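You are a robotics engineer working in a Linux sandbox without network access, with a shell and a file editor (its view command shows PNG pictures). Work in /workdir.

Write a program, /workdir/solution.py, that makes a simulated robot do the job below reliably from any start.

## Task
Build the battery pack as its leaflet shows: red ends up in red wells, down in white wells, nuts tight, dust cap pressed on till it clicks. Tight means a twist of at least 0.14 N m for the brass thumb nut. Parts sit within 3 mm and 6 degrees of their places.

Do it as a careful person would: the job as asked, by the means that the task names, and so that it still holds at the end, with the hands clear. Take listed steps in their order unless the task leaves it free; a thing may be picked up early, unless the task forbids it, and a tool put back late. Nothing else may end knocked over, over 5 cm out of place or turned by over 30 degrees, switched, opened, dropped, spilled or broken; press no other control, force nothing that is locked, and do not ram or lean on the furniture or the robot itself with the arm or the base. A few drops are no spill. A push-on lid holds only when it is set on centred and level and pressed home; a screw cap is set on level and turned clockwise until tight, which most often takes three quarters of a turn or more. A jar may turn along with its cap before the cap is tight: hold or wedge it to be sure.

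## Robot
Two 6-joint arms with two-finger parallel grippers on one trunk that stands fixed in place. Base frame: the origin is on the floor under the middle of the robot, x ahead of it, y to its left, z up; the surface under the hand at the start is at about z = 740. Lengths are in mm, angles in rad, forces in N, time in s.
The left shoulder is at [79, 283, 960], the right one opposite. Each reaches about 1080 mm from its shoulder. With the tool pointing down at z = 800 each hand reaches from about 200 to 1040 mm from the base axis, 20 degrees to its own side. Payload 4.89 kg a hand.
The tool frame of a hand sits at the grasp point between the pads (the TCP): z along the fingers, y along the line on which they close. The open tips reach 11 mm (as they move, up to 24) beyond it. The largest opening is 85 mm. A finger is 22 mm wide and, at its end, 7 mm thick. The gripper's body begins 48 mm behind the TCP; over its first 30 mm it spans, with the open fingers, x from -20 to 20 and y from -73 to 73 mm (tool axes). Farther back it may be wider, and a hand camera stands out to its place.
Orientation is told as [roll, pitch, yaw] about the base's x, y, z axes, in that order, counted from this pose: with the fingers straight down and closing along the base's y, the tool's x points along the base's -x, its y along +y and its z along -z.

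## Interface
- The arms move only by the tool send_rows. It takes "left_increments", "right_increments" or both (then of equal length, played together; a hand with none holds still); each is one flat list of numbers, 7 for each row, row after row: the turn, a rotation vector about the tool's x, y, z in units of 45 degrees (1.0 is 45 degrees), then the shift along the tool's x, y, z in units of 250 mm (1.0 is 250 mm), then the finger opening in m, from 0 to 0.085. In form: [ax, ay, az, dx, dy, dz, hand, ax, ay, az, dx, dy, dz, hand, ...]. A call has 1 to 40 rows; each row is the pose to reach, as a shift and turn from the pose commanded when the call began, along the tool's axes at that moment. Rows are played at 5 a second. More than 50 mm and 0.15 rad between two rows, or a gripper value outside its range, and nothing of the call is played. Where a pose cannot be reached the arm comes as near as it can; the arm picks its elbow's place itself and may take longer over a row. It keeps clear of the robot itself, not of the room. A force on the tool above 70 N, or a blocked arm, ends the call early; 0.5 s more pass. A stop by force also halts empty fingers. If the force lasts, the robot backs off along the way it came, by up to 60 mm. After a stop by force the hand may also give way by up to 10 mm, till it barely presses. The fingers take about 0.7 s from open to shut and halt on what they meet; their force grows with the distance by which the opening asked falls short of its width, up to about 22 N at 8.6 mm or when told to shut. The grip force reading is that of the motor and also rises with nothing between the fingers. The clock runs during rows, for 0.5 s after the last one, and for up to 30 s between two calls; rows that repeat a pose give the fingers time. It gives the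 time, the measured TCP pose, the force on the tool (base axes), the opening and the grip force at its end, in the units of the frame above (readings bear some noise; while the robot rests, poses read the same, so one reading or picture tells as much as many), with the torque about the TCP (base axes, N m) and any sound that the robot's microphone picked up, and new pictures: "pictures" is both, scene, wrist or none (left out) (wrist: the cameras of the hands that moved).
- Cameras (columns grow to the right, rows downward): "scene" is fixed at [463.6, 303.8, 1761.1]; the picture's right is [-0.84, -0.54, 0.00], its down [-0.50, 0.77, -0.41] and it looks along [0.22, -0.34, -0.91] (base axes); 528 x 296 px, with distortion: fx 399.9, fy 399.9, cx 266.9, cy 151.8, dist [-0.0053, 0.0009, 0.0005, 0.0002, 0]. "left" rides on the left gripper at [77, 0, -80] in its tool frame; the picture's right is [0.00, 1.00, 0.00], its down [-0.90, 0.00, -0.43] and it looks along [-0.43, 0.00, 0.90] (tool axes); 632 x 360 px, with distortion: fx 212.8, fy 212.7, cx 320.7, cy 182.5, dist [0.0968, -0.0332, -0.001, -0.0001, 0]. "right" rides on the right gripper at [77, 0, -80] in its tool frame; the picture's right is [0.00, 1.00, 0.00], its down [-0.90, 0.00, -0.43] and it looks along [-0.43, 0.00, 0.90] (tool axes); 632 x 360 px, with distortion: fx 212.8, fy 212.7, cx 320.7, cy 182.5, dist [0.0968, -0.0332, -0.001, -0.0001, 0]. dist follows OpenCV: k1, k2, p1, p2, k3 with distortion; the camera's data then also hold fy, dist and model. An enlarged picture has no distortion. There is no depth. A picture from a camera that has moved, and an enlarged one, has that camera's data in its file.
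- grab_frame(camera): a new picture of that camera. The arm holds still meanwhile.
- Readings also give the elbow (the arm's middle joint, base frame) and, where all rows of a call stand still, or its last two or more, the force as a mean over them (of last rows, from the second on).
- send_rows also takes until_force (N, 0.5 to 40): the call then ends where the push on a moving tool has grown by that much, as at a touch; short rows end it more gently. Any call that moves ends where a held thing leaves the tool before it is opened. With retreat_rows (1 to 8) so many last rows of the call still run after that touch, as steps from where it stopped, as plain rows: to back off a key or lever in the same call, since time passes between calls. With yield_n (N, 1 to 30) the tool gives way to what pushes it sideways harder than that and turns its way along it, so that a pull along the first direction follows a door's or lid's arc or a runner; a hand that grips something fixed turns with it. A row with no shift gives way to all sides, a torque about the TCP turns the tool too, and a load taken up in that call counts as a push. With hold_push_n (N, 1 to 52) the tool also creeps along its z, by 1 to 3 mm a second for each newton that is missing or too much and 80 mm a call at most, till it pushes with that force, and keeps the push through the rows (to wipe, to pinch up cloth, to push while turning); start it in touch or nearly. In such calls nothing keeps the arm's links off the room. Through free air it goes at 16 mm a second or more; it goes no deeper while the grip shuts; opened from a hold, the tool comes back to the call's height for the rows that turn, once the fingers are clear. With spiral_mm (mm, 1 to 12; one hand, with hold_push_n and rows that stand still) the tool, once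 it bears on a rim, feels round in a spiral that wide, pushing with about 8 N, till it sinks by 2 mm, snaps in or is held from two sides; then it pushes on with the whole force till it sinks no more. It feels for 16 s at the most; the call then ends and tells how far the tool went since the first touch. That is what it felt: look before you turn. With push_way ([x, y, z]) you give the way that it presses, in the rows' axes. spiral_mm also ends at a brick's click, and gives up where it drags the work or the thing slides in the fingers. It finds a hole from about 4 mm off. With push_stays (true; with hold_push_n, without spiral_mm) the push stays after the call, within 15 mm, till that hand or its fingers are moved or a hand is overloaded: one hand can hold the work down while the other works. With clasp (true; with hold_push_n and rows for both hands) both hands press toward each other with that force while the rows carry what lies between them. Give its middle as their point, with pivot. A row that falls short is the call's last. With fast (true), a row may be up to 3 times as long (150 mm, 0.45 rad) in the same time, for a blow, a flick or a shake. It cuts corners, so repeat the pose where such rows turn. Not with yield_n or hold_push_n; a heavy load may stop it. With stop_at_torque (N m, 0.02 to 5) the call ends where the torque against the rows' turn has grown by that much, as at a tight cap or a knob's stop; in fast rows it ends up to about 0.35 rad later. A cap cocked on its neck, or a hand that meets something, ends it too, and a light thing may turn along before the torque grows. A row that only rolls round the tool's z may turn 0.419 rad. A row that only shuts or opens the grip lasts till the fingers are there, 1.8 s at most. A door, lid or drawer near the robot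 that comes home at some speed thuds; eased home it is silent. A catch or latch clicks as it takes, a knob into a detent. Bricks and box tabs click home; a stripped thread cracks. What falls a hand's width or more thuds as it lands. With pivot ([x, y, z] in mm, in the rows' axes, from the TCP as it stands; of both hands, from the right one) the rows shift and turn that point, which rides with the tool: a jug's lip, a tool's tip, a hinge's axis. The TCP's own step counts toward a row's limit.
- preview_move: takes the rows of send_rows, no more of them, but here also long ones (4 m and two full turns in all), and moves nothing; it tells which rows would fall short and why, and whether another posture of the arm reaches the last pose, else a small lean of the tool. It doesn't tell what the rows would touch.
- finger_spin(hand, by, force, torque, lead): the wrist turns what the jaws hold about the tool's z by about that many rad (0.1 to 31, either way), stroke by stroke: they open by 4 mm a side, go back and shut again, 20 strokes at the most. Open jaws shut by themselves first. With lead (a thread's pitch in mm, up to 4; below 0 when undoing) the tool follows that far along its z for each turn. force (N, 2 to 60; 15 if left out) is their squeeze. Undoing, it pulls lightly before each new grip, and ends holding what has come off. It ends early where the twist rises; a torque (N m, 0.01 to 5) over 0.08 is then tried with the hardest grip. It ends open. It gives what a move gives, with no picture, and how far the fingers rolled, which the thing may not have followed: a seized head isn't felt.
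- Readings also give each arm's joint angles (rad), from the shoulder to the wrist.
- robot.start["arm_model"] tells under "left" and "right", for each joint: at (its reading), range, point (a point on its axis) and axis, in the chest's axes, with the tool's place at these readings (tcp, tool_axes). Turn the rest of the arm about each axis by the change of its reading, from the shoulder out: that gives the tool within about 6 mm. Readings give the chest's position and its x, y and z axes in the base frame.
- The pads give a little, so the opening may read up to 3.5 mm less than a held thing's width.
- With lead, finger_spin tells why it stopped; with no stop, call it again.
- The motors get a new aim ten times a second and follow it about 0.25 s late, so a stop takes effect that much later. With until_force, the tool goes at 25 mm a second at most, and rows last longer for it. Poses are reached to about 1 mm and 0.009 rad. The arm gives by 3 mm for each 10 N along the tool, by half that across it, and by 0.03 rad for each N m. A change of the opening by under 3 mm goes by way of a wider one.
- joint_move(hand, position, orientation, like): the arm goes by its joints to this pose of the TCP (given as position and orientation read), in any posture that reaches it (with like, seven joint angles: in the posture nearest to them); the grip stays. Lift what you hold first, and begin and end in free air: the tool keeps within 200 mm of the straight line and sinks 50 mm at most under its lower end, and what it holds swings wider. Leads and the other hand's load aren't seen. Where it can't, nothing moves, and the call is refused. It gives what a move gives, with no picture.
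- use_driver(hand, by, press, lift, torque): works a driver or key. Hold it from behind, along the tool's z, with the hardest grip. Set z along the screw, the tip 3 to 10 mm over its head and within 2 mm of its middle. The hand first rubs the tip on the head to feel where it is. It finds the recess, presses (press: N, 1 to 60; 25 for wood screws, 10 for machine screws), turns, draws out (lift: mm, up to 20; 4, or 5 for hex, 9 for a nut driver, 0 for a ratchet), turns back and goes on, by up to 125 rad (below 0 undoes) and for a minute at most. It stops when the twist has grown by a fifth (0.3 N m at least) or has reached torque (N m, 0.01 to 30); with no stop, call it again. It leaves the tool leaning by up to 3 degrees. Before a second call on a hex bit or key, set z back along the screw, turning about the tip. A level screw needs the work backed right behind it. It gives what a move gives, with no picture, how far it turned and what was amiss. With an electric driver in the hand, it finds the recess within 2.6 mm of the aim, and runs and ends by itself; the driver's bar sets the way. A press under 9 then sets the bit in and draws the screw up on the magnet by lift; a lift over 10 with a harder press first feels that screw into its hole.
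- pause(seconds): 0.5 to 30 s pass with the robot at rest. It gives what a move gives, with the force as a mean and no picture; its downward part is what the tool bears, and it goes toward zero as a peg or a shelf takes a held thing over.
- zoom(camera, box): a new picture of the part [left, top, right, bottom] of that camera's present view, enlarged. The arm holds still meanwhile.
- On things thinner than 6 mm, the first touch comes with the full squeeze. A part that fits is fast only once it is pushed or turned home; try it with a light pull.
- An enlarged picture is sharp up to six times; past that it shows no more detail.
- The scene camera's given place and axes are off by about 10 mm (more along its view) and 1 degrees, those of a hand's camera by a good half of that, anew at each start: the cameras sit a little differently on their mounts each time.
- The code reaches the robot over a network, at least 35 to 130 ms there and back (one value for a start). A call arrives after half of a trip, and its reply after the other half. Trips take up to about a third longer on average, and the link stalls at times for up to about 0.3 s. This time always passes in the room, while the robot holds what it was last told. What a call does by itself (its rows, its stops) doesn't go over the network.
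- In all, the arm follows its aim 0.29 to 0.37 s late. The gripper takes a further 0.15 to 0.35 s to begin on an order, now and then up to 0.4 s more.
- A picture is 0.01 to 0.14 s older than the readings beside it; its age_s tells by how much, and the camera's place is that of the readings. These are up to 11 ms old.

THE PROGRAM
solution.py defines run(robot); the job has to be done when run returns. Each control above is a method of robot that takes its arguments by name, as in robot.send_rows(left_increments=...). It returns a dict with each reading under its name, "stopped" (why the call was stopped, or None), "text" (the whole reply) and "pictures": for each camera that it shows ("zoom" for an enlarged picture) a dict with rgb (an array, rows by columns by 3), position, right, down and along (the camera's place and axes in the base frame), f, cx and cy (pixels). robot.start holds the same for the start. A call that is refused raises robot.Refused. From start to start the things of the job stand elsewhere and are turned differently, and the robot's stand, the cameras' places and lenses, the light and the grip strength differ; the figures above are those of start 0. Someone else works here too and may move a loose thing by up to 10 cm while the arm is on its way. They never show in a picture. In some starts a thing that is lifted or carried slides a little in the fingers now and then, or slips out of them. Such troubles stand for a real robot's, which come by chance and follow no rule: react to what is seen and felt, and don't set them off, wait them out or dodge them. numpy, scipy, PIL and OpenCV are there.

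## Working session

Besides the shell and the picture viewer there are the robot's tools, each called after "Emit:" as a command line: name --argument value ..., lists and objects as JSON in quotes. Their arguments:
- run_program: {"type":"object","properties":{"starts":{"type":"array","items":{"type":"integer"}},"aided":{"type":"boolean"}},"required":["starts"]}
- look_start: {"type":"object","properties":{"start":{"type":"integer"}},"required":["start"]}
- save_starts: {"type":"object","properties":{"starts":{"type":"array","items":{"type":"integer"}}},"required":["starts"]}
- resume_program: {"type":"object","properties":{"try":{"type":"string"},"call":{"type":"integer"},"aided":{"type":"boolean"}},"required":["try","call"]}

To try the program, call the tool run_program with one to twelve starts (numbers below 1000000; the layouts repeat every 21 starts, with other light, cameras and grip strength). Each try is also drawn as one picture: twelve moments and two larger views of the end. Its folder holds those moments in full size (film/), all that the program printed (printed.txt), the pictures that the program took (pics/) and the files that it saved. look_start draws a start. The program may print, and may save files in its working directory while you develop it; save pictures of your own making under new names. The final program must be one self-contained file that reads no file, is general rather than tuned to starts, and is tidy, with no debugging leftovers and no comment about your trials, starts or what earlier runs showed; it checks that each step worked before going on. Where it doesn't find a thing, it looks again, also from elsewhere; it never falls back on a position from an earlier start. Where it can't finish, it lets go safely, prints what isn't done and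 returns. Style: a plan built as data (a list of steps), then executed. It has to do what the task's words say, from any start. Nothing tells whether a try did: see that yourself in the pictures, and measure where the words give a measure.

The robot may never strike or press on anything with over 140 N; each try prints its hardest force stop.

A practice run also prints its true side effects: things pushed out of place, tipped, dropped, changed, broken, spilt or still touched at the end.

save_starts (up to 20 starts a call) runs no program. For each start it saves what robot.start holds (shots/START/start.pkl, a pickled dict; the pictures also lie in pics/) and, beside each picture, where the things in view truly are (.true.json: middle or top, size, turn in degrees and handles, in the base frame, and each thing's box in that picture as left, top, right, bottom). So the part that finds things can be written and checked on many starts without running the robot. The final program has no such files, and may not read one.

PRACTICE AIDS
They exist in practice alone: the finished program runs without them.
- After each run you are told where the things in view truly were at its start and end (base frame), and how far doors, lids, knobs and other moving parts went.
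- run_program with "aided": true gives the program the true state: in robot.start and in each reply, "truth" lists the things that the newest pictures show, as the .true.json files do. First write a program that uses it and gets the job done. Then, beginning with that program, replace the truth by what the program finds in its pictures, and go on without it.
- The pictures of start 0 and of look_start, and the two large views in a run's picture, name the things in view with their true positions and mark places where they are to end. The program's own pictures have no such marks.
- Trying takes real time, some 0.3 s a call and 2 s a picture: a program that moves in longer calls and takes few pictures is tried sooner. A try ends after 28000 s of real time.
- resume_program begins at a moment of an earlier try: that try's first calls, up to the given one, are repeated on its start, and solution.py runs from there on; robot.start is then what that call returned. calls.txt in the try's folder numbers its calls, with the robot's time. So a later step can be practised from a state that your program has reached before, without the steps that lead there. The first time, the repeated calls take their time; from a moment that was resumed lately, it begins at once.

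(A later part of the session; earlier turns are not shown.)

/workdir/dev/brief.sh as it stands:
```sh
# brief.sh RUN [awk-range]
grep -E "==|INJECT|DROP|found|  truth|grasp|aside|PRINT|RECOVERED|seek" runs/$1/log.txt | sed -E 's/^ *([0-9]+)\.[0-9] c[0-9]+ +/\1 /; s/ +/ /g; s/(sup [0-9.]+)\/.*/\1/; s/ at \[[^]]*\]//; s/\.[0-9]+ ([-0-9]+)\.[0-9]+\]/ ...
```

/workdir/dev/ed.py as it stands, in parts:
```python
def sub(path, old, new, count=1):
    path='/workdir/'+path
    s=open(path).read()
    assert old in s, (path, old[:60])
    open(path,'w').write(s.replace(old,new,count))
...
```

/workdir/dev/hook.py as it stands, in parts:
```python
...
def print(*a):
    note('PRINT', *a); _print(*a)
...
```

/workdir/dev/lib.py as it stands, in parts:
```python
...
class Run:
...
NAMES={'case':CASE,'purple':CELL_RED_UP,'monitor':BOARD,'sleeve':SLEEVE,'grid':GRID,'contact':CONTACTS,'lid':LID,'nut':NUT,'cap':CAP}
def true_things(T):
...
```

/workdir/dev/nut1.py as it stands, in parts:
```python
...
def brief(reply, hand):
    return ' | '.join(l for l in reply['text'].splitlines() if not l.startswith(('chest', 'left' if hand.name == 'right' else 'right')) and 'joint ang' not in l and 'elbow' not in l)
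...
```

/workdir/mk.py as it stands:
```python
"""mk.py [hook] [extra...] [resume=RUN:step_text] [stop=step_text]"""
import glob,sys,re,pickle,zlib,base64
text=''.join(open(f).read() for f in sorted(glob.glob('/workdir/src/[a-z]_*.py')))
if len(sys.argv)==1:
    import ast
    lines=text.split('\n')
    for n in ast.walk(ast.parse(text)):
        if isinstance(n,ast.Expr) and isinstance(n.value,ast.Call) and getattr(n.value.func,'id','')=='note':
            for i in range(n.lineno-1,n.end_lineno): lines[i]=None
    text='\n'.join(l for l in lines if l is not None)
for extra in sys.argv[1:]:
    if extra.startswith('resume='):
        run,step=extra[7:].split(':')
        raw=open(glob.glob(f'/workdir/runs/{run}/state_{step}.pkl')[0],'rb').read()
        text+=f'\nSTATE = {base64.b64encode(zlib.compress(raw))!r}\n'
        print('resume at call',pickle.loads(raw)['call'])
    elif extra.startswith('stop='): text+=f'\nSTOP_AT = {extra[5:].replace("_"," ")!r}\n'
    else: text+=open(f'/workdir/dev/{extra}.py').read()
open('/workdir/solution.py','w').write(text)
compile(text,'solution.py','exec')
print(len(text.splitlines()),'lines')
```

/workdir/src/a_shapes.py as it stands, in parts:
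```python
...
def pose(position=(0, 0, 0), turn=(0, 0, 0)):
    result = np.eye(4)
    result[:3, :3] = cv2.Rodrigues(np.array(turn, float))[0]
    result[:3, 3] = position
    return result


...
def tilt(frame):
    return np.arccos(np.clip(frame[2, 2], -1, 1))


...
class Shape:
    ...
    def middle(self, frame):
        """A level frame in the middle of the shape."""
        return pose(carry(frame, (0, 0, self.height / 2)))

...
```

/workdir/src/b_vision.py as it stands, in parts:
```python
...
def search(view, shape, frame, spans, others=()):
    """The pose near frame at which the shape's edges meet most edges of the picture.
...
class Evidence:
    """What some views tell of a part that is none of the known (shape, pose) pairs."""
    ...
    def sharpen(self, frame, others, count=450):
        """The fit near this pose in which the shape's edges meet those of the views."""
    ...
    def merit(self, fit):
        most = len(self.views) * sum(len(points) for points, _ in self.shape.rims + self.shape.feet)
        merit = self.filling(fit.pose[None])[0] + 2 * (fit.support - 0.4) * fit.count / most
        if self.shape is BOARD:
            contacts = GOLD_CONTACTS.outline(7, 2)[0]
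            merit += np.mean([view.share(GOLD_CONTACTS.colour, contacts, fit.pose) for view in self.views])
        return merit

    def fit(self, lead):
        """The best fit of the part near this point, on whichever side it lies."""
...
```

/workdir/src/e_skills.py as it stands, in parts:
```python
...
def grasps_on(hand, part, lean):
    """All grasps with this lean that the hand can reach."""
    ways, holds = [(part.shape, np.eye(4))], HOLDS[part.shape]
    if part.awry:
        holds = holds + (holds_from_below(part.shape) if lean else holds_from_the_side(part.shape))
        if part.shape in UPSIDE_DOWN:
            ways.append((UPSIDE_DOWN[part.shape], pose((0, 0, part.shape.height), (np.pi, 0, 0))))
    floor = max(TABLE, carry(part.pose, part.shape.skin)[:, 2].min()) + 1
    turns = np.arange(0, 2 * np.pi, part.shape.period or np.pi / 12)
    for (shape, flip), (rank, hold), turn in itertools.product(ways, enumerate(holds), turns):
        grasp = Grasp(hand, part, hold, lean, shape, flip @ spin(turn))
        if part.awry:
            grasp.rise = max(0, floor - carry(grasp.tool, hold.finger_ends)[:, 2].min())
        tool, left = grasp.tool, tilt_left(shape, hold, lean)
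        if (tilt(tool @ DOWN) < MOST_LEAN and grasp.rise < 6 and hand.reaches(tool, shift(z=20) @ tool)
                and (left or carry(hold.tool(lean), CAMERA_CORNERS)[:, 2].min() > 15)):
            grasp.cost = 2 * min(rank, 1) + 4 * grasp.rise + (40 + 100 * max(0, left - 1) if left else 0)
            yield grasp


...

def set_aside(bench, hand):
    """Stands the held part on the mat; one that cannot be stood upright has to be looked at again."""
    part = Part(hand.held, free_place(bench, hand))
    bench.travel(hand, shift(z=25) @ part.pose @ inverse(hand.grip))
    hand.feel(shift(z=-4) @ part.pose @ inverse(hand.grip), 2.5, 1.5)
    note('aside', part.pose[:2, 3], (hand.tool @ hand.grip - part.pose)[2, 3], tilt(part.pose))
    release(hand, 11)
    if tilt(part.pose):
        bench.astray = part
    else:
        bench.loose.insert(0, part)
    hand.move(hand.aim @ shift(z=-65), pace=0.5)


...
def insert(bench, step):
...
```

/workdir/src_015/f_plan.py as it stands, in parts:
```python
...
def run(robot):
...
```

```bash
cd /workdir/dev; cat > k8.py <<'E'
"""refit the seeks whose lead is near a true part of the kind (only those followed by 'found')"""
from lib import *
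import re
cv2.setNumThreads(1)
np.set_printoptions(precision=0,suppress=True,linewidth=200)
def job(run,only):
    R=Run(run);name=None;seen=[]
    for l in open(R.dir+'/log.txt'):
        m=re.search(r'(?:INJECT|DROP) (.*?) \[',l)
        if m: name=m[1]
        if ' seek ' in l and name and re.search(only,name):
            j=int(re.search(r' v(\d+) ',l)[1]);lead=np.array(re.findall(r'\[(.*?)\]',l)[0].split(),float)
            shape=[s for s in NAMES.values() if s.name==name][0]
            ts=[x[2] for x in true_things([t for e in R.L[j-3:j+1] for t in e['truth']]) if x[0].name==name and np.linalg.norm(x[2]['centre']-lead)<40]
            if not ts or ts[0]['centre'] in seen: continue
            t=ts[0];seen.append(t['centre'])
            known=[(globals()[n],f) for n,f in R.L[j]['known']]
            ev=Evidence([R[n] for n in range(j-3,j+1)],shape,known);f=ev.fit(lead)
            g=ev.sharpen(f.pose@shape.flip,[])
            print(run[-1],name,t['tilt'],'->',round(np.degrees(tilt(f.pose))),round(np.linalg.norm(shape.middle(f.pose)[:3,3]-t['centre']),1),f'sup {f.support:.2f}/{f.count} m {ev.merit(f):.2f} flip {ev.merit(g):.2f}',flush=True)
if __name__=='__main__':
    from multiprocessing import Pool
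    Pool(2).starmap(job,[(r,sys.argv[1]) for r in sys.argv[2:]],1)
E
OMP_NUM_THREADS=1 python3 k8.py 'cap|lid|contact|monitor' 017_start1 017_start2 017_start4 017_start5 017_start7 | paste - -; OMP_NUM_THREADS=1 python3 k8.py '^cell$' 016_start0 016_start6 016_start7 015_start0 | paste - -
```

```text
1 monitor board 90 -> 90 1.3 sup 0.76/729 m 1.08 flip 0.85	2 contact board 180 -> 179 1.3 sup 0.98/1066 m 1.67 flip 1.61
1 lid 0 -> 0 0.4 sup 0.86/1526 m 1.92 flip 1.35	2 contact board 0 -> 0 0.8 sup 0.97/2072 m 1.97 flip 1.34
4 contact board 0 -> 0 0.9 sup 0.93/2138 m 1.82 flip 1.22	2 monitor board 90 -> 90 0.7 sup 0.78/718 m 0.91 flip 0.88
4 monitor board 90 -> 90 0.8 sup 0.77/774 m 1.32 flip 0.83	5 contact board 180 -> 179 0.6 sup 0.92/1053 m 1.84 flip 1.75
4 monitor board 0 -> 0 0.7 sup 0.70/680 m 1.00 flip 0.82	5 contact board 0 -> 1 0.7 sup 0.97/2070 m 2.26 flip 1.59
4 dust cap 180 -> 180 0.5 sup 0.97/941 m 2.04 flip 1.77	5 dust cap 90 -> 90 1.1 sup 0.68/880 m 1.11 flip 1.05
7 monitor board 90 -> 90 0.8 sup 0.67/776 m 1.21 flip 0.77	5 dust cap 180 -> 180 0.4 sup 0.76/908 m 1.56 flip 1.31
7 lid 161 -> 160 0.8 sup 0.89/1217 m 2.17 flip 1.68	5 lid 161 -> 160 0.7 sup 0.84/1185 m 2.19 flip 1.58
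7 lid 0 -> 0 0.8 sup 0.86/1456 m 1.89 flip 1.52	5 lid 0 -> 1 1.2 sup 0.85/1529 m 1.94 flip 1.61
7 lid 0 -> 0 0.9 sup 0.84/1465 m 1.88 flip 1.46	7 dust cap 90 -> 90 0.9 sup 0.94/835 m 1.72 flip 1.51
0 cell 90 -> 89 1.0 sup 0.79/1362 m 1.72 flip 1.14	6 cell 90 -> 90 1.0 sup 0.84/1293 m 1.87 flip 1.41
7 cell 180 -> 180 1.2 sup 0.83/1211 m 0.98 flip 0.20	0 cell 0 -> 0 0.3 sup 0.79/1228 m 1.03 flip 0.50
0 cell 90 -> 89 0.6 sup 0.77/1286 m 1.73 flip 1.27	0 cell 90 -> 89 0.7 sup 0.83/1322 m 1.85 flip 1.37
0 cell 90 -> 89 0.8 sup 0.82/1275 m 1.81 flip 1.28	0 cell 0 -> 0 0.5 sup 0.70/1221 m 0.82 flip 0.35
0 cell 0 -> 0 0.4 sup 0.84/1218 m 1.05 flip 0.56	0 cell 90 -> 89 0.9 sup 0.79/1310 m 1.77 flip 1.20
```

```bash
cd /workdir; python3 - <<'E'
import sys; sys.path.insert(0,'dev')
from ed import *
sub('src/b_vision.py',"2 * (fit.support - 0.4) * fit.count / most","2.5 * (fit.support - 0.5) * fit.count / most")
sub('src/e_skills.py','''    """Stands the held part on the mat; one that cannot be stood upright has to be looked at again."""''','''    """Puts the held part on the mat; one that had fallen has to be looked at again."""''')
sub('src/e_skills.py',"def set_aside(bench, hand):","def set_aside(bench, hand, fallen=False):")
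sub('src/e_skills.py',"    if tilt(part.pose):\n        bench.astray = part","    if fallen or tilt(part.pose):\n        bench.astray = part")
sub('src/e_skills.py',"    if part.awry:\n        set_aside(bench, hand)","    if part.awry:\n        set_aside(bench, hand, fallen=True)")
E
cp -r src src_018; python3 mk.py hook tell
```

```text
2125 lines
```

Emit:
run_program --starts '[0,1,3,6,7,8,9]' --aided true

```text
start 0: the program ran to its end; ended at 1753 s after 647 calls; force stops 0; side effects: none; picture: runs/018_start0/film.png
truly, at the start (base frame, mm): pack case middle [592.0, -43.0, 793.0], turned -91.0 degrees; purple cell middle [705.0, 77.0, 775.0], turned 111.0 degrees; purple cell middle [647.0, 202.0, 780.0], turned -40.0 degrees; purple cell middle [921.0, 244.0, 775.0], turned -111.0 degrees; purple cell middle [699.0, 254.0, 780.0], turned 60.0 degrees; purple cell middle [804.0, -11.0, 775.0], turned 31.0 degrees; purple cell middle [699.0, -34.0, 775.0], turned 39.0 degrees; green monitor board middle [857.0, 269.0, 777.0], turned -85.0 degrees; white sleeve middle [761.0, 32.0, 756.0], turned 12.0 degrees; white sleeve middle [800.0, 97.0, 756.0], turned -84.0 degrees; orange cell grid middle [718.0, -152.0, 744.0], turned -103.0 degrees; blue contact board middle [744.0, -332.0, 744.0], turned 40.0 degrees; grey pack lid middle [590.0, -225.0, 748.0], turned 33.0 degrees; brass thumb nut middle [854.0, -117.0, 746.0], turned 68.0 degrees; brass thumb nut middle [615.0, -323.0, 746.0], turned 56.0 degrees; red dust cap middle [681.0, 34.0, 747.0], turned 137.0 degrees
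truly, at the end (base frame, mm): pack case middle [593.0, -43.0, 793.0], turned -93.0 degrees; purple cell middle [576.0, -17.0, 780.0], turned 30.0 degrees; purple cell middle [612.0, -19.0, 780.0], turned -120.0 degrees; purple cell middle [609.0, -69.0, 780.0], turned -150.0 degrees; purple cell middle [574.0, -42.0, 780.0], turned -39.0 degrees; purple cell middle [610.0, -44.0, 780.0], turned 96.0 degrees; purple cell middle [573.0, -67.0, 780.0], turned -13.0 degrees; green monitor board middle [593.0, -43.0, 777.0], turned -93.0 degrees; white sleeve middle [590.0, -91.0, 776.0], turned -62.0 degrees; white sleeve middle [595.0, 5.0, 776.0], turned -164.0 degrees; orange cell grid middle [593.0, -43.0, 796.0], turned 87.0 degrees; blue contact board middle [593.0, -43.0, 819.0], turned 86.0 degrees; grey pack lid middle [593.0, -43.0, 831.0], turned 87.0 degrees; brass thumb nut middle [595.0, 5.0, 837.0], turned 81.0 degrees; brass thumb nut middle [590.0, -91.0, 837.0], turned 60.0 degrees; red dust cap middle [593.0, -43.0, 838.0], turned -93.0 degrees
cell grid: the cell grid has slid in the fingers
contact board: the contact board slipped out of the fingers
The battery pack is built.

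start 1: the program ran to its end; ended at 1474 s after 645 calls; force stops 0; side effects: none; picture: runs/018_start1/film.png
truly, at the start (base frame, mm): pack case middle [807.0, -30.0, 793.0], turned 14.0 degrees; purple cell middle [731.0, 71.0, 775.0], turned 57.0 degrees; purple cell middle [686.0, 211.0, 780.0], turned -41.0 degrees; purple cell middle [617.0, 248.0, 775.0], turned 127.0 degrees; purple cell middle [739.0, 262.0, 780.0], turned 59.0 degrees; purple cell middle [804.0, 59.0, 775.0], turned 38.0 degrees; purple cell middle [631.0, 98.0, 775.0], turned 0.0 degrees; green monitor board middle [851.0, 251.0, 777.0], turned -101.0 degrees; white sleeve middle [791.0, 291.0, 756.0], turned -146.0 degrees; white sleeve middle [678.0, 91.0, 756.0], turned 20.0 degrees; orange cell grid middle [658.0, -210.0, 744.0], turned -22.0 degrees; blue contact board middle [626.0, -18.0, 744.0], turned 176.0 degrees; grey pack lid middle [822.0, -145.0, 748.0], turned -159.0 degrees; brass thumb nut middle [624.0, -316.0, 746.0], turned -166.0 degrees; brass thumb nut middle [778.0, -391.0, 746.0], turned 64.0 degrees; red dust cap middle [824.0, -328.0, 747.0], turned -62.0 degrees
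truly, at the end (base frame, mm): pack case middle [807.0, -27.0, 793.0], turned 9.0 degrees; purple cell middle [810.0, -45.0, 780.0], turned -71.0 degrees; purple cell middle [780.0, -13.0, 780.0], turned -29.0 degrees; purple cell middle [785.0, -49.0, 780.0], turned 132.0 degrees; purple cell middle [829.0, -5.0, 780.0], turned 68.0 degrees; purple cell middle [804.0, -9.0, 780.0], turned 65.0 degrees; purple cell middle [834.0, -41.0, 780.0], turned -26.0 degrees; green monitor board middle [807.0, -27.0, 777.0], turned -171.0 degrees; white sleeve middle [760.0, -34.0, 776.0], turned -156.0 degrees; white sleeve middle [854.0, -20.0, 776.0], turned -2.0 degrees; orange cell grid middle [807.0, -27.0, 796.0], turned 9.0 degrees; blue contact board middle [807.0, -27.0, 819.0], turned -171.0 degrees; grey pack lid middle [807.0, -27.0, 831.0], turned -171.0 degrees; brass thumb nut middle [854.0, -19.0, 837.0], turned -115.0 degrees; brass thumb nut middle [760.0, -35.0, 837.0], turned 28.0 degrees; red dust cap middle [807.0, -27.0, 838.0], turned 9.0 degrees
cell grid: the cell grid has slid in the fingers
cell grid: the cell grid slipped out of the fingers
contact board: the contact board has slid in the fingers
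The battery pack is built.

start 3: the program ran to its end; ended at 1542 s after 628 calls; force stops 0; side effects: none; picture: runs/018_start3/film.png
truly, at the start (base frame, mm): pack case middle [655.0, 44.0, 793.0], turned -87.0 degrees; purple cell middle [636.0, -62.0, 775.0], turned 105.0 degrees; purple cell middle [596.0, 239.0, 780.0], turned -39.0 degrees; purple cell middle [482.0, 293.0, 775.0], turned -97.0 degrees; purple cell middle [647.0, 292.0, 780.0], turned 61.0 degrees; purple cell middle [565.0, 21.0, 775.0], turned 90.0 degrees; purple cell middle [763.0, 59.0, 775.0], turned -66.0 degrees; green monitor board middle [720.0, 316.0, 777.0], turned -92.0 degrees; white sleeve middle [769.0, 234.0, 756.0], turned 38.0 degrees; white sleeve middle [423.0, 221.0, 756.0], turned -110.0 degrees; orange cell grid middle [537.0, -92.0, 744.0], turned -93.0 degrees; blue contact board middle [737.0, -90.0, 744.0], turned -171.0 degrees; grey pack lid middle [909.0, -261.0, 748.0], turned 95.0 degrees; brass thumb nut middle [786.0, -288.0, 746.0], turned -161.0 degrees; brass thumb nut middle [591.0, -242.0, 746.0], turned 88.0 degrees; red dust cap middle [579.0, -320.0, 747.0], turned 132.0 degrees
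truly, at the end (base frame, mm): pack case middle [654.0, 45.0, 793.0], turned -91.0 degrees; purple cell middle [672.0, 20.0, 780.0], turned -171.0 degrees; purple cell middle [672.0, 69.0, 780.0], turned -123.0 degrees; purple cell middle [636.0, 20.0, 780.0], turned 166.0 degrees; purple cell middle [636.0, 45.0, 780.0], turned -35.0 degrees; purple cell middle [636.0, 70.0, 780.0], turned 145.0 degrees; purple cell middle [672.0, 45.0, 780.0], turned -147.0 degrees; green monitor board middle [654.0, 45.0, 777.0], turned 90.0 degrees; white sleeve middle [654.0, 92.0, 776.0], turned 32.0 degrees; white sleeve middle [654.0, -3.0, 776.0], turned -34.0 degrees; orange cell grid middle [654.0, 45.0, 796.0], turned -90.0 degrees; blue contact board middle [654.0, 44.0, 819.0], turned -91.0 degrees; grey pack lid middle [654.0, 45.0, 831.0], turned 89.0 degrees; brass thumb nut middle [654.0, -3.0, 837.0], turned -112.0 degrees; brass thumb nut middle [654.0, 93.0, 837.0], turned 48.0 degrees; red dust cap middle [654.0, 45.0, 838.0], turned -91.0 degrees
The battery pack is built.

start 6: the program ran to its end; ended at 1395 s after 555 calls; force stops 0; side effects: none; picture: runs/018_start6/film.png
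truly, at the start (base frame, mm): pack case middle [705.0, 33.0, 793.0], turned 143.0 degrees; purple cell middle [829.0, -27.0, 775.0], turned -102.0 degrees; purple cell middle [692.0, 200.0, 780.0], turned -40.0 degrees; purple cell middle [472.0, 149.0, 775.0], turned 35.0 degrees; purple cell middle [744.0, 252.0, 780.0], turned 60.0 degrees; purple cell middle [604.0, 117.0, 775.0], turned 122.0 degrees; purple cell middle [762.0, 307.0, 775.0], turned 20.0 degrees; green monitor board middle [895.0, 266.0, 777.0], turned -70.0 degrees; white sleeve middle [567.0, 254.0, 756.0], turned -119.0 degrees; white sleeve middle [845.0, -153.0, 756.0], turned -93.0 degrees; orange cell grid middle [710.0, -151.0, 744.0], turned 111.0 degrees; blue contact board middle [659.0, -367.0, 744.0], turned -83.0 degrees; grey pack lid middle [811.0, -367.0, 748.0], turned -153.0 degrees; brass thumb nut middle [779.0, -275.0, 746.0], turned -53.0 degrees; brass thumb nut middle [592.0, -257.0, 746.0], turned -177.0 degrees; red dust cap middle [589.0, -66.0, 747.0], turned -5.0 degrees
truly, at the end (base frame, mm): pack case middle [705.0, 33.0, 793.0], turned 141.0 degrees; purple cell middle [736.0, 31.0, 780.0], turned -162.0 degrees; purple cell middle [674.0, 35.0, 780.0], turned -61.0 degrees; purple cell middle [697.0, 63.0, 780.0], turned 20.0 degrees; purple cell middle [713.0, 4.0, 780.0], turned -4.0 degrees; purple cell middle [693.0, 19.0, 780.0], turned 98.0 degrees; purple cell middle [716.0, 47.0, 780.0], turned -58.0 degrees; green monitor board middle [705.0, 33.0, 777.0], turned -39.0 degrees; white sleeve middle [668.0, 63.0, 776.0], turned -162.0 degrees; white sleeve middle [742.0, 3.0, 776.0], turned -140.0 degrees; orange cell grid middle [705.0,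 33.0, 796.0], turned -39.0 degrees; blue contact board middle [705.0, 33.0, 819.0], turned -39.0 degrees; grey pack lid middle [705.0, 33.0, 831.0], turned 141.0 degrees; brass thumb nut middle [668.0, 63.0, 837.0], turned -85.0 degrees; brass thumb nut middle [742.0, 3.0, 837.0], turned 145.0 degrees; red dust cap middle [705.0, 33.0, 838.0], turned -39.0 degrees
The battery pack is built.

start 7: the program ran to its end; ended at 1400 s after 580 calls; force stops 0; side effects: none; picture: runs/018_start7/film.png
truly, at the start (base frame, mm): pack case middle [467.0, 54.0, 793.0], turned -65.0 degrees; purple cell middle [687.0, 264.0, 775.0], turned -65.0 degrees; purple cell middle [637.0, 101.0, 780.0], turned -39.0 degrees; purple cell middle [763.0, 51.0, 775.0], turned -15.0 degrees; purple cell middle [688.0, 154.0, 780.0], turned 61.0 degrees; purple cell middle [533.0, -53.0, 775.0], turned 21.0 degrees; purple cell middle [778.0, -104.0, 775.0], turned -40.0 degrees; green monitor board middle [832.0, 208.0, 777.0], turned -69.0 degrees; white sleeve middle [775.0, -50.0, 756.0], turned 114.0 degrees; white sleeve middle [942.0, 217.0, 756.0], turned -147.0 degrees; orange cell grid middle [567.0, -311.0, 744.0], turned 76.0 degrees; blue contact board middle [769.0, -396.0, 744.0], turned -5.0 degrees; grey pack lid middle [746.0, -213.0, 748.0], turned 132.0 degrees; brass thumb nut middle [699.0, -73.0, 746.0], turned 29.0 degrees; brass thumb nut middle [610.0, -141.0, 746.0], turned 118.0 degrees; red dust cap middle [842.0, -60.0, 747.0], turned 168.0 degrees
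truly, at the end (base frame, mm): pack case middle [467.0, 54.0, 793.0], turned -63.0 degrees; purple cell middle [462.0, 23.0, 780.0], turned -125.0 degrees; purple cell middle [451.0, 45.0, 780.0], turned -89.0 degrees; purple cell middle [483.0, 62.0, 780.0], turned -63.0 degrees; purple cell middle [472.0, 84.0, 780.0], turned 17.0 degrees; purple cell middle [494.0, 40.0, 780.0], turned -82.0 degrees; purple cell middle [440.0, 68.0, 780.0], turned 62.0 degrees; green monitor board middle [467.0, 53.0, 777.0], turned -62.0 degrees; white sleeve middle [446.0, 96.0, 776.0], turned -142.0 degrees; white sleeve middle [489.0, 11.0, 776.0], turned 80.0 degrees; orange cell grid middle [467.0, 53.0, 796.0], turned 117.0 degrees; blue contact board middle [467.0, 54.0, 819.0], turned -63.0 degrees; grey pack lid middle [468.0, 54.0, 831.0], turned -63.0 degrees; brass thumb nut middle [489.0, 11.0, 837.0], turned 54.0 degrees; brass thumb nut middle [445.0, 96.0, 837.0], turned 45.0 degrees; red dust cap middle [468.0, 54.0, 838.0], turned -63.0 degrees
The battery pack is built.

start 8: the program ran to its end; ended at 2386 s after 997 calls; force stops 0; side effects: none; picture: runs/018_start8/film.png
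truly, at the start (base frame, mm): pack case middle [696.0, 107.0, 793.0], turned 16.0 degrees; purple cell middle [817.0, 113.0, 775.0], turned -167.0 degrees; purple cell middle [751.0, 317.0, 780.0], turned -55.0 degrees; purple cell middle [1041.0, 423.0, 775.0], turned 123.0 degrees; purple cell middle [815.0, 354.0, 780.0], turned 45.0 degrees; purple cell middle [926.0, 56.0, 775.0], turned -146.0 degrees; purple cell middle [819.0, 164.0, 775.0], turned -101.0 degrees; green monitor board middle [901.0, 392.0, 777.0], turned -87.0 degrees; white sleeve middle [825.0, 57.0, 756.0], turned -164.0 degrees; white sleeve middle [904.0, 134.0, 756.0], turned 180.0 degrees; orange cell grid middle [791.0, -92.0, 744.0], turned 128.0 degrees; blue contact board middle [961.0, -46.0, 744.0], turned 73.0 degrees; grey pack lid middle [925.0, -297.0, 748.0], turned -145.0 degrees; brass thumb nut middle [832.0, 0.0, 746.0], turned 3.0 degrees; brass thumb nut middle [879.0, 59.0, 746.0], turned 157.0 degrees; red dust cap middle [885.0, -85.0, 747.0], turned 9.0 degrees
truly, at the end (base frame, mm): pack case middle [695.0, 105.0, 793.0], turned 14.0 degrees; purple cell middle [690.0, 123.0, 780.0], turned -87.0 degrees; purple cell middle [715.0, 129.0, 780.0], turned -43.0 degrees; purple cell middle [675.0, 81.0, 780.0], turned 111.0 degrees; purple cell middle [667.0, 116.0, 780.0], turned 14.0 degrees; purple cell middle [724.0, 94.0, 780.0], turned -114.0 degrees; purple cell middle [699.0, 87.0, 780.0], turned 94.0 degrees; green monitor board middle [695.0, 105.0, 777.0], turned -166.0 degrees; white sleeve middle [648.0, 93.0, 776.0], turned -142.0 degrees; white sleeve middle [742.0, 117.0, 776.0], turned -154.0 degrees; orange cell grid middle [695.0, 105.0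, 796.0], turned -166.0 degrees; blue contact board middle [695.0, 105.0, 819.0], turned -166.0 degrees; grey pack lid middle [695.0, 105.0, 831.0], turned -166.0 degrees; brass thumb nut middle [648.0, 93.0, 837.0], turned -119.0 degrees; brass thumb nut middle [742.0, 117.0, 837.0], turned -179.0 degrees; red dust cap middle [695.0, 105.0, 838.0], turned 14.0 degrees
monitor board: the fingers did not close on the monitor board
The battery pack is built.

start 9: the program ran to its end; ended at 1310 s after 563 calls; force stops 0; side effects: none; picture: runs/018_start9/film.png
truly, at the start (base frame, mm): pack case middle [531.0, -43.0, 793.0], turned -112.0 degrees; purple cell middle [703.0, 273.0, 775.0], turned -7.0 degrees; purple cell middle [583.0, 144.0, 780.0], turned -19.0 degrees; purple cell middle [751.0, -76.0, 775.0], turned 19.0 degrees; purple cell middle [613.0, 211.0, 780.0], turned 81.0 degrees; purple cell middle [637.0, -79.0, 775.0], turned -28.0 degrees; purple cell middle [616.0, -130.0, 775.0], turned -105.0 degrees; green monitor board middle [731.0, 169.0, 777.0], turned -97.0 degrees; white sleeve middle [832.0, 249.0, 756.0], turned 135.0 degrees; white sleeve middle [740.0, 235.0, 756.0], turned 33.0 degrees; orange cell grid middle [666.0, -427.0, 744.0], turned -88.0 degrees; blue contact board middle [481.0, -189.0, 744.0], turned 154.0 degrees; grey pack lid middle [685.0, -208.0, 748.0], turned -95.0 degrees; brass thumb nut middle [720.0, -299.0, 746.0], turned -11.0 degrees; brass thumb nut middle [593.0, -303.0, 746.0], turned -179.0 degrees; red dust cap middle [661.0, -324.0, 747.0], turned -22.0 degrees
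truly, at the end (base frame, mm): pack case middle [530.0, -41.0, 793.0], turned -114.0 degrees; purple cell middle [537.0, -71.0, 780.0], turned 87.0 degrees; purple cell middle [514.0, -34.0, 780.0], turned -126.0 degrees; purple cell middle [524.0, -11.0, 780.0], turned 74.0 degrees; purple cell middle [557.0, -25.0, 780.0], turned -13.0 degrees; purple cell middle [546.0, -48.0, 780.0], turned 25.0 degrees; purple cell middle [504.0, -57.0, 780.0], turned -60.0 degrees; green monitor board middle [530.0, -41.0, 777.0], turned -114.0 degrees; white sleeve middle [550.0, 3.0, 776.0], turned 16.0 degrees; white sleeve middle [511.0, -85.0, 776.0], turned -155.0 degrees; orange cell grid middle [530.0, -41.0, 796.0], turned 66.0 degrees; blue contact board middle [530.0, -41.0, 819.0], turned 66.0 degrees; grey pack lid middle [530.0, -41.0, 831.0], turned -114.0 degrees; brass thumb nut middle [550.0, 3.0, 837.0], turned -95.0 degrees; brass thumb nut middle [511.0, -85.0, 837.0], turned -139.0 degrees; red dust cap middle [530.0, -41.0, 838.0], turned 66.0 degrees
The battery pack is built.
```

```bash
cd /workdir; for s in 0 1 3 6 7 8 9; do echo "-- $s $(grep -c SOUND runs/018_start$s/log.txt) $(grep SOUND runs/018_start$s/log.txt | tail -1 | cut -c1-50)"; grep -E "resists" runs/018_start$s/log.txt | sed -E 's/.*resists (None|stopped)[^[]* ([0-9]\.[0-9]{2})[0-9]* \[/\1 \2 [/; s/ +/ /g' | paste -sd'|'; done; grep -A1 -B1 "has slid" runs/018_start{0,1}/log.txt | grep grip | cut -c1-150; grep -E "spin|resists|==" runs/018_start0/log.txt | tail -18 | cut -c1-170
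```

```text
-- 0 1 1738.0 c639 SOUND heard snap
None 0.29 [0. 0. 0.11] 22.3 21.9|stopped 0.02 [ 0.01 0.03 -0.07] 21.7 22.1|stopped 0.02 [ 0.06 0. -0.12] 21.9 22.1|stopped 0.02 [-0.03 0.01 -0.11] 21.9 22.0
-- 1 2 1459.2 c637 SOUND heard snap
stopped 0.01 [ 0.03 0. -0.14] 21.9 41.7|stopped 0.01 [-0.01 0.01 -0.15] 22.0 42.2|stopped 0.00 [-0.05 0.01 -0.15] 21.7 41.8
-- 3 1 1527.8 c620 SOUND heard snap
stopped 0.11 [ 0. -0.03 -0.11] 21.9 27.1|stopped 0.01 [ 0.01 0. -0.13] 21.7 26.9|stopped 0.02 [-0.01 0.01 -0.09] 21.4 27.0
-- 6 1 1380.6 c547 SOUND heard snap
stopped 0.01 [ 0.02 0. -0.15] 21.9 37.8|stopped 0.02 [ 0. 0.04 -0.19] 21.8 38.1|stopped 0.03 [ 0.02 -0.01 -0.21] 21.7 38.1
-- 7 1 1385.0 c572 SOUND heard snap
stopped 0.01 [ 0. -0.02 -0.17] 21.8 40.5|stopped 0.00 [-0.03 0. -0.21] 21.9 40.6|stopped 0.01 [ 0.02 -0.02 -0.15] 22.2 40.5
-- 8 1 2371.6 c989 SOUND heard snap
stopped 0.01 [ 0.08 0.01 -0.17] 22.0 41.6|stopped 0.01 [ 0.05 -0.04 -0.12] 21.8 41.8|stopped 0.02 [-0.03 -0.05 -0.18] 21.8 41.9
-- 9 1 1298.0 c555 SOUND heard snap
stopped 0.01 [-0.02 0.04 -0.13] 21.9 32.2|stopped 0.02 [ 0. 0. -0.16] 21.8 31.6|stopped 0.01 [ 0.02 0. -0.12] 22.1 31.5
runs/018_start0/log.txt- 763.7 c380 #61 v85 grip sup 0.24/494 at [593.33 -43.88 861.2 ] d [-0.85 -0.08 -0.  ] [-0. -0.  0.]
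runs/018_start1/log.txt- 643.7 c352 #58 v75 grip sup 0.18/489 at [807.86 -28.73 859.63] d [-0.37  0.07  0.  ] [-0. -0. -0.]
runs/018_start1/log.txt- 830.7 c441 #71 v95 grip sup 0.32/478 at [804.67 -26.98 861.23] d [-0.91  0.31  0.  ] [-0.  0.  0.]
1188.9 c534 == thumb nut 2
1291.7 c556 spin 31 0.06 18.326 None [591.6 -89.8 861.8]
1353.4 c557 spin 15.446121026090267 0.06 15.446 None [592.3 -90.2 861. ]
1358.7 c562 == snug nut 2
1397.9 c568 spin 12 0.06 3.019 the twist at the wrist rose to the torque asked for [591.2 -90.5 858.1]
1402.8 c572 == tighten nut 1
1439.5 c578 spin 12 0.19 3.543 it turns too hard, or the strokes slip, at about 0.16 N m [592.4   5.5 858. ]
1444.9 c580 resists None 0.29099970607214504 [0.   0.   0.11] 22.3 21.9
1477.0 c582 spin 12 0.19 2.391 the twist at the wrist rose to the torque asked for [593.6   5.5 857.8]
1479.7 c584 resists stopped in row 3 (right hand): the torque grew by the amount asked; the commanded pose is now the measured one 0.028 [ 0.01  0.03 -0.07] 21.7 22.1
1486.3 c589 == tighten nut 2
1574.1 c595 spin 12 0.19 9.896 None [591.1 -90.7 858.8]
1629.4 c596 spin 12 0.19 5.707 the twist at the wrist rose to the torque asked for [589.9 -90.6 858. ]
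1632.3 c598 resists stopped in row 3 (right hand): the torque grew by the amount asked; the commanded pose is now the measured one 0.02705601171900011 [ 0.06  0.   -0.12]
1639.0 c603 == retighten nut 1
1677.9 c609 spin 12 0.19 2.81 it turns too hard, or the strokes slip, at about 0.17 N m [594.6   5.2 857.5]
1680.8 c611 resists stopped in row 3 (right hand): the torque grew by the amount asked; the commanded pose is now the measured one 0.02202271462981669 [-0.03  0.01 -0.11]
1687.5 c616 == dust cap
```

```bash
cd /workdir; bash dev/brief.sh 018_start8 | grep -vE "seek|fill|truth" | paste -sd' ' | sed -E 's/ ([0-9]+ ==)/\n\1/g; s/ rise 0.0//g; s/ yaw [-0-9.]+//g; s/ tilt [0-9.]+//g' | cut -c1-330
```

```text
136 == cell 1 136 grasp left cost 0.9 lean 0 w 21
182 == cell 2 182 grasp left cost 0.0 lean 0 w 21
225 == cell 3 225 grasp left cost 1.1 lean 0 w 21
266 == cell 4 266 grasp left cost 8.1 lean 0 w 21
351 == cell 5 351 grasp left cost 23.0 lean 0.15 w 21 392 aside [601. -2.] 0.18 0.0 395 grasp left cost 0.1 lean 0 w 21
439 == cell 6 439 grasp left cost 28.4 lean 0.3 w 21 445 grasp left cost 28.4 lean 0.3 w 21 478 aside [601. -2.] 0.07 0.0 483 grasp left cost 0.1 lean 0 w 21
535 == monitor board 535 grasp left cost 4.9 lean 0 w 7 693 found [900.84 391 777] 1.0 True 693 grasp left cost 23.1 lean 0 w 52 742 aside [576. -2.] 0.81 0.0 904 found [577.36 -1 772] 180.0 True 904 grasp right cost 92.6 lean 1.0 w 52 972 aside [624 -40] 3.09 1.03 1026 found [598.42 -25 743] 90.0 True 1026 grasp right cost 65.3
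1304 == sleeve 1 1304 grasp left cost 0.1 lean 0 w 13
1357 == sleeve 2 1357 grasp left cost 40.5 lean 0 w 13 1558 found [824.91 56.69 756. ] 0.0 False 1558 grasp left cost 0.5 lean 0 w 13
1628 == cell grid 1628 grasp right cost 1.1 lean 0 w 65
1680 == contact board 1680 grasp right cost 32.0 lean 0.45 w 76 1712 aside [601. -52.] 0.53 0.0 1716 grasp right cost 1.4 lean 0 w 58
1765 == lid 1765 grasp right cost 9.1 lean 0 w 58
1818 == thumb nut 1 1818 grasp left cost 0.0 lean 0 w 22
1996 == thumb nut 2 1996 grasp left cost 0.1 lean 0 w 22
2175 == snug nut 2
2223 == tighten nut 1
2268 == tighten nut 2
2299 == retighten nut 1
2329 == dust cap 2329 grasp right cost 0.0 lean 0 w 16 2386 PRINT The battery pack is built.
```

```bash
cd /workdir; ls; wc -l src/*; cat mk.py
```

```text
dev
mk.py
mont.py
pics
runs
shots
solution.py
src
src_009
src_011
src_013
src_015
src_018
start0
v
  367 src/a_shapes.py
  546 src/b_vision.py
  183 src/c_hands.py
  325 src/d_bench.py
  487 src/e_skills.py
  115 src/f_plan.py
 2023 total
"""mk.py [hook] [extra...] [resume=RUN:step_text] [stop=step_text]"""
import glob,sys,re,pickle,zlib,base64
text=''.join(open(f).read() for f in sorted(glob.glob('/workdir/src/[a-z]_*.py')))
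if len(sys.argv)==1:
    import ast
    lines=text.split('\n')
    for n in ast.walk(ast.parse(text)):
        if isinstance(n,ast.Expr) and isinstance(n.value,ast.Call) and getattr(n.value.func,'id','')=='note':
            for i in range(n.lineno-1,n.end_lineno): lines[i]=None
    text='\n'.join(l for l in lines if l is not None)
for extra in sys.argv[1:]:
    if extra.startswith('resume='):
        run,step=extra[7:].split(':')
        raw=open(glob.glob(f'/workdir/runs/{run}/state_{step}.pkl')[0],'rb').read()
        text+=f'\nSTATE = {base64.b64encode(zlib.compress(raw))!r}\n'
        print('resume at call',pickle.loads(raw)['call'])
    elif extra.startswith('stop='): text+=f'\nSTOP_AT = {extra[5:].replace("_"," ")!r}\n'
    else: text+=open(f'/workdir/dev/{extra}.py').read()
open('/workdir/solution.py','w').write(text)
compile(text,'solution.py','exec')
print(len(text.splitlines()),'lines')
```

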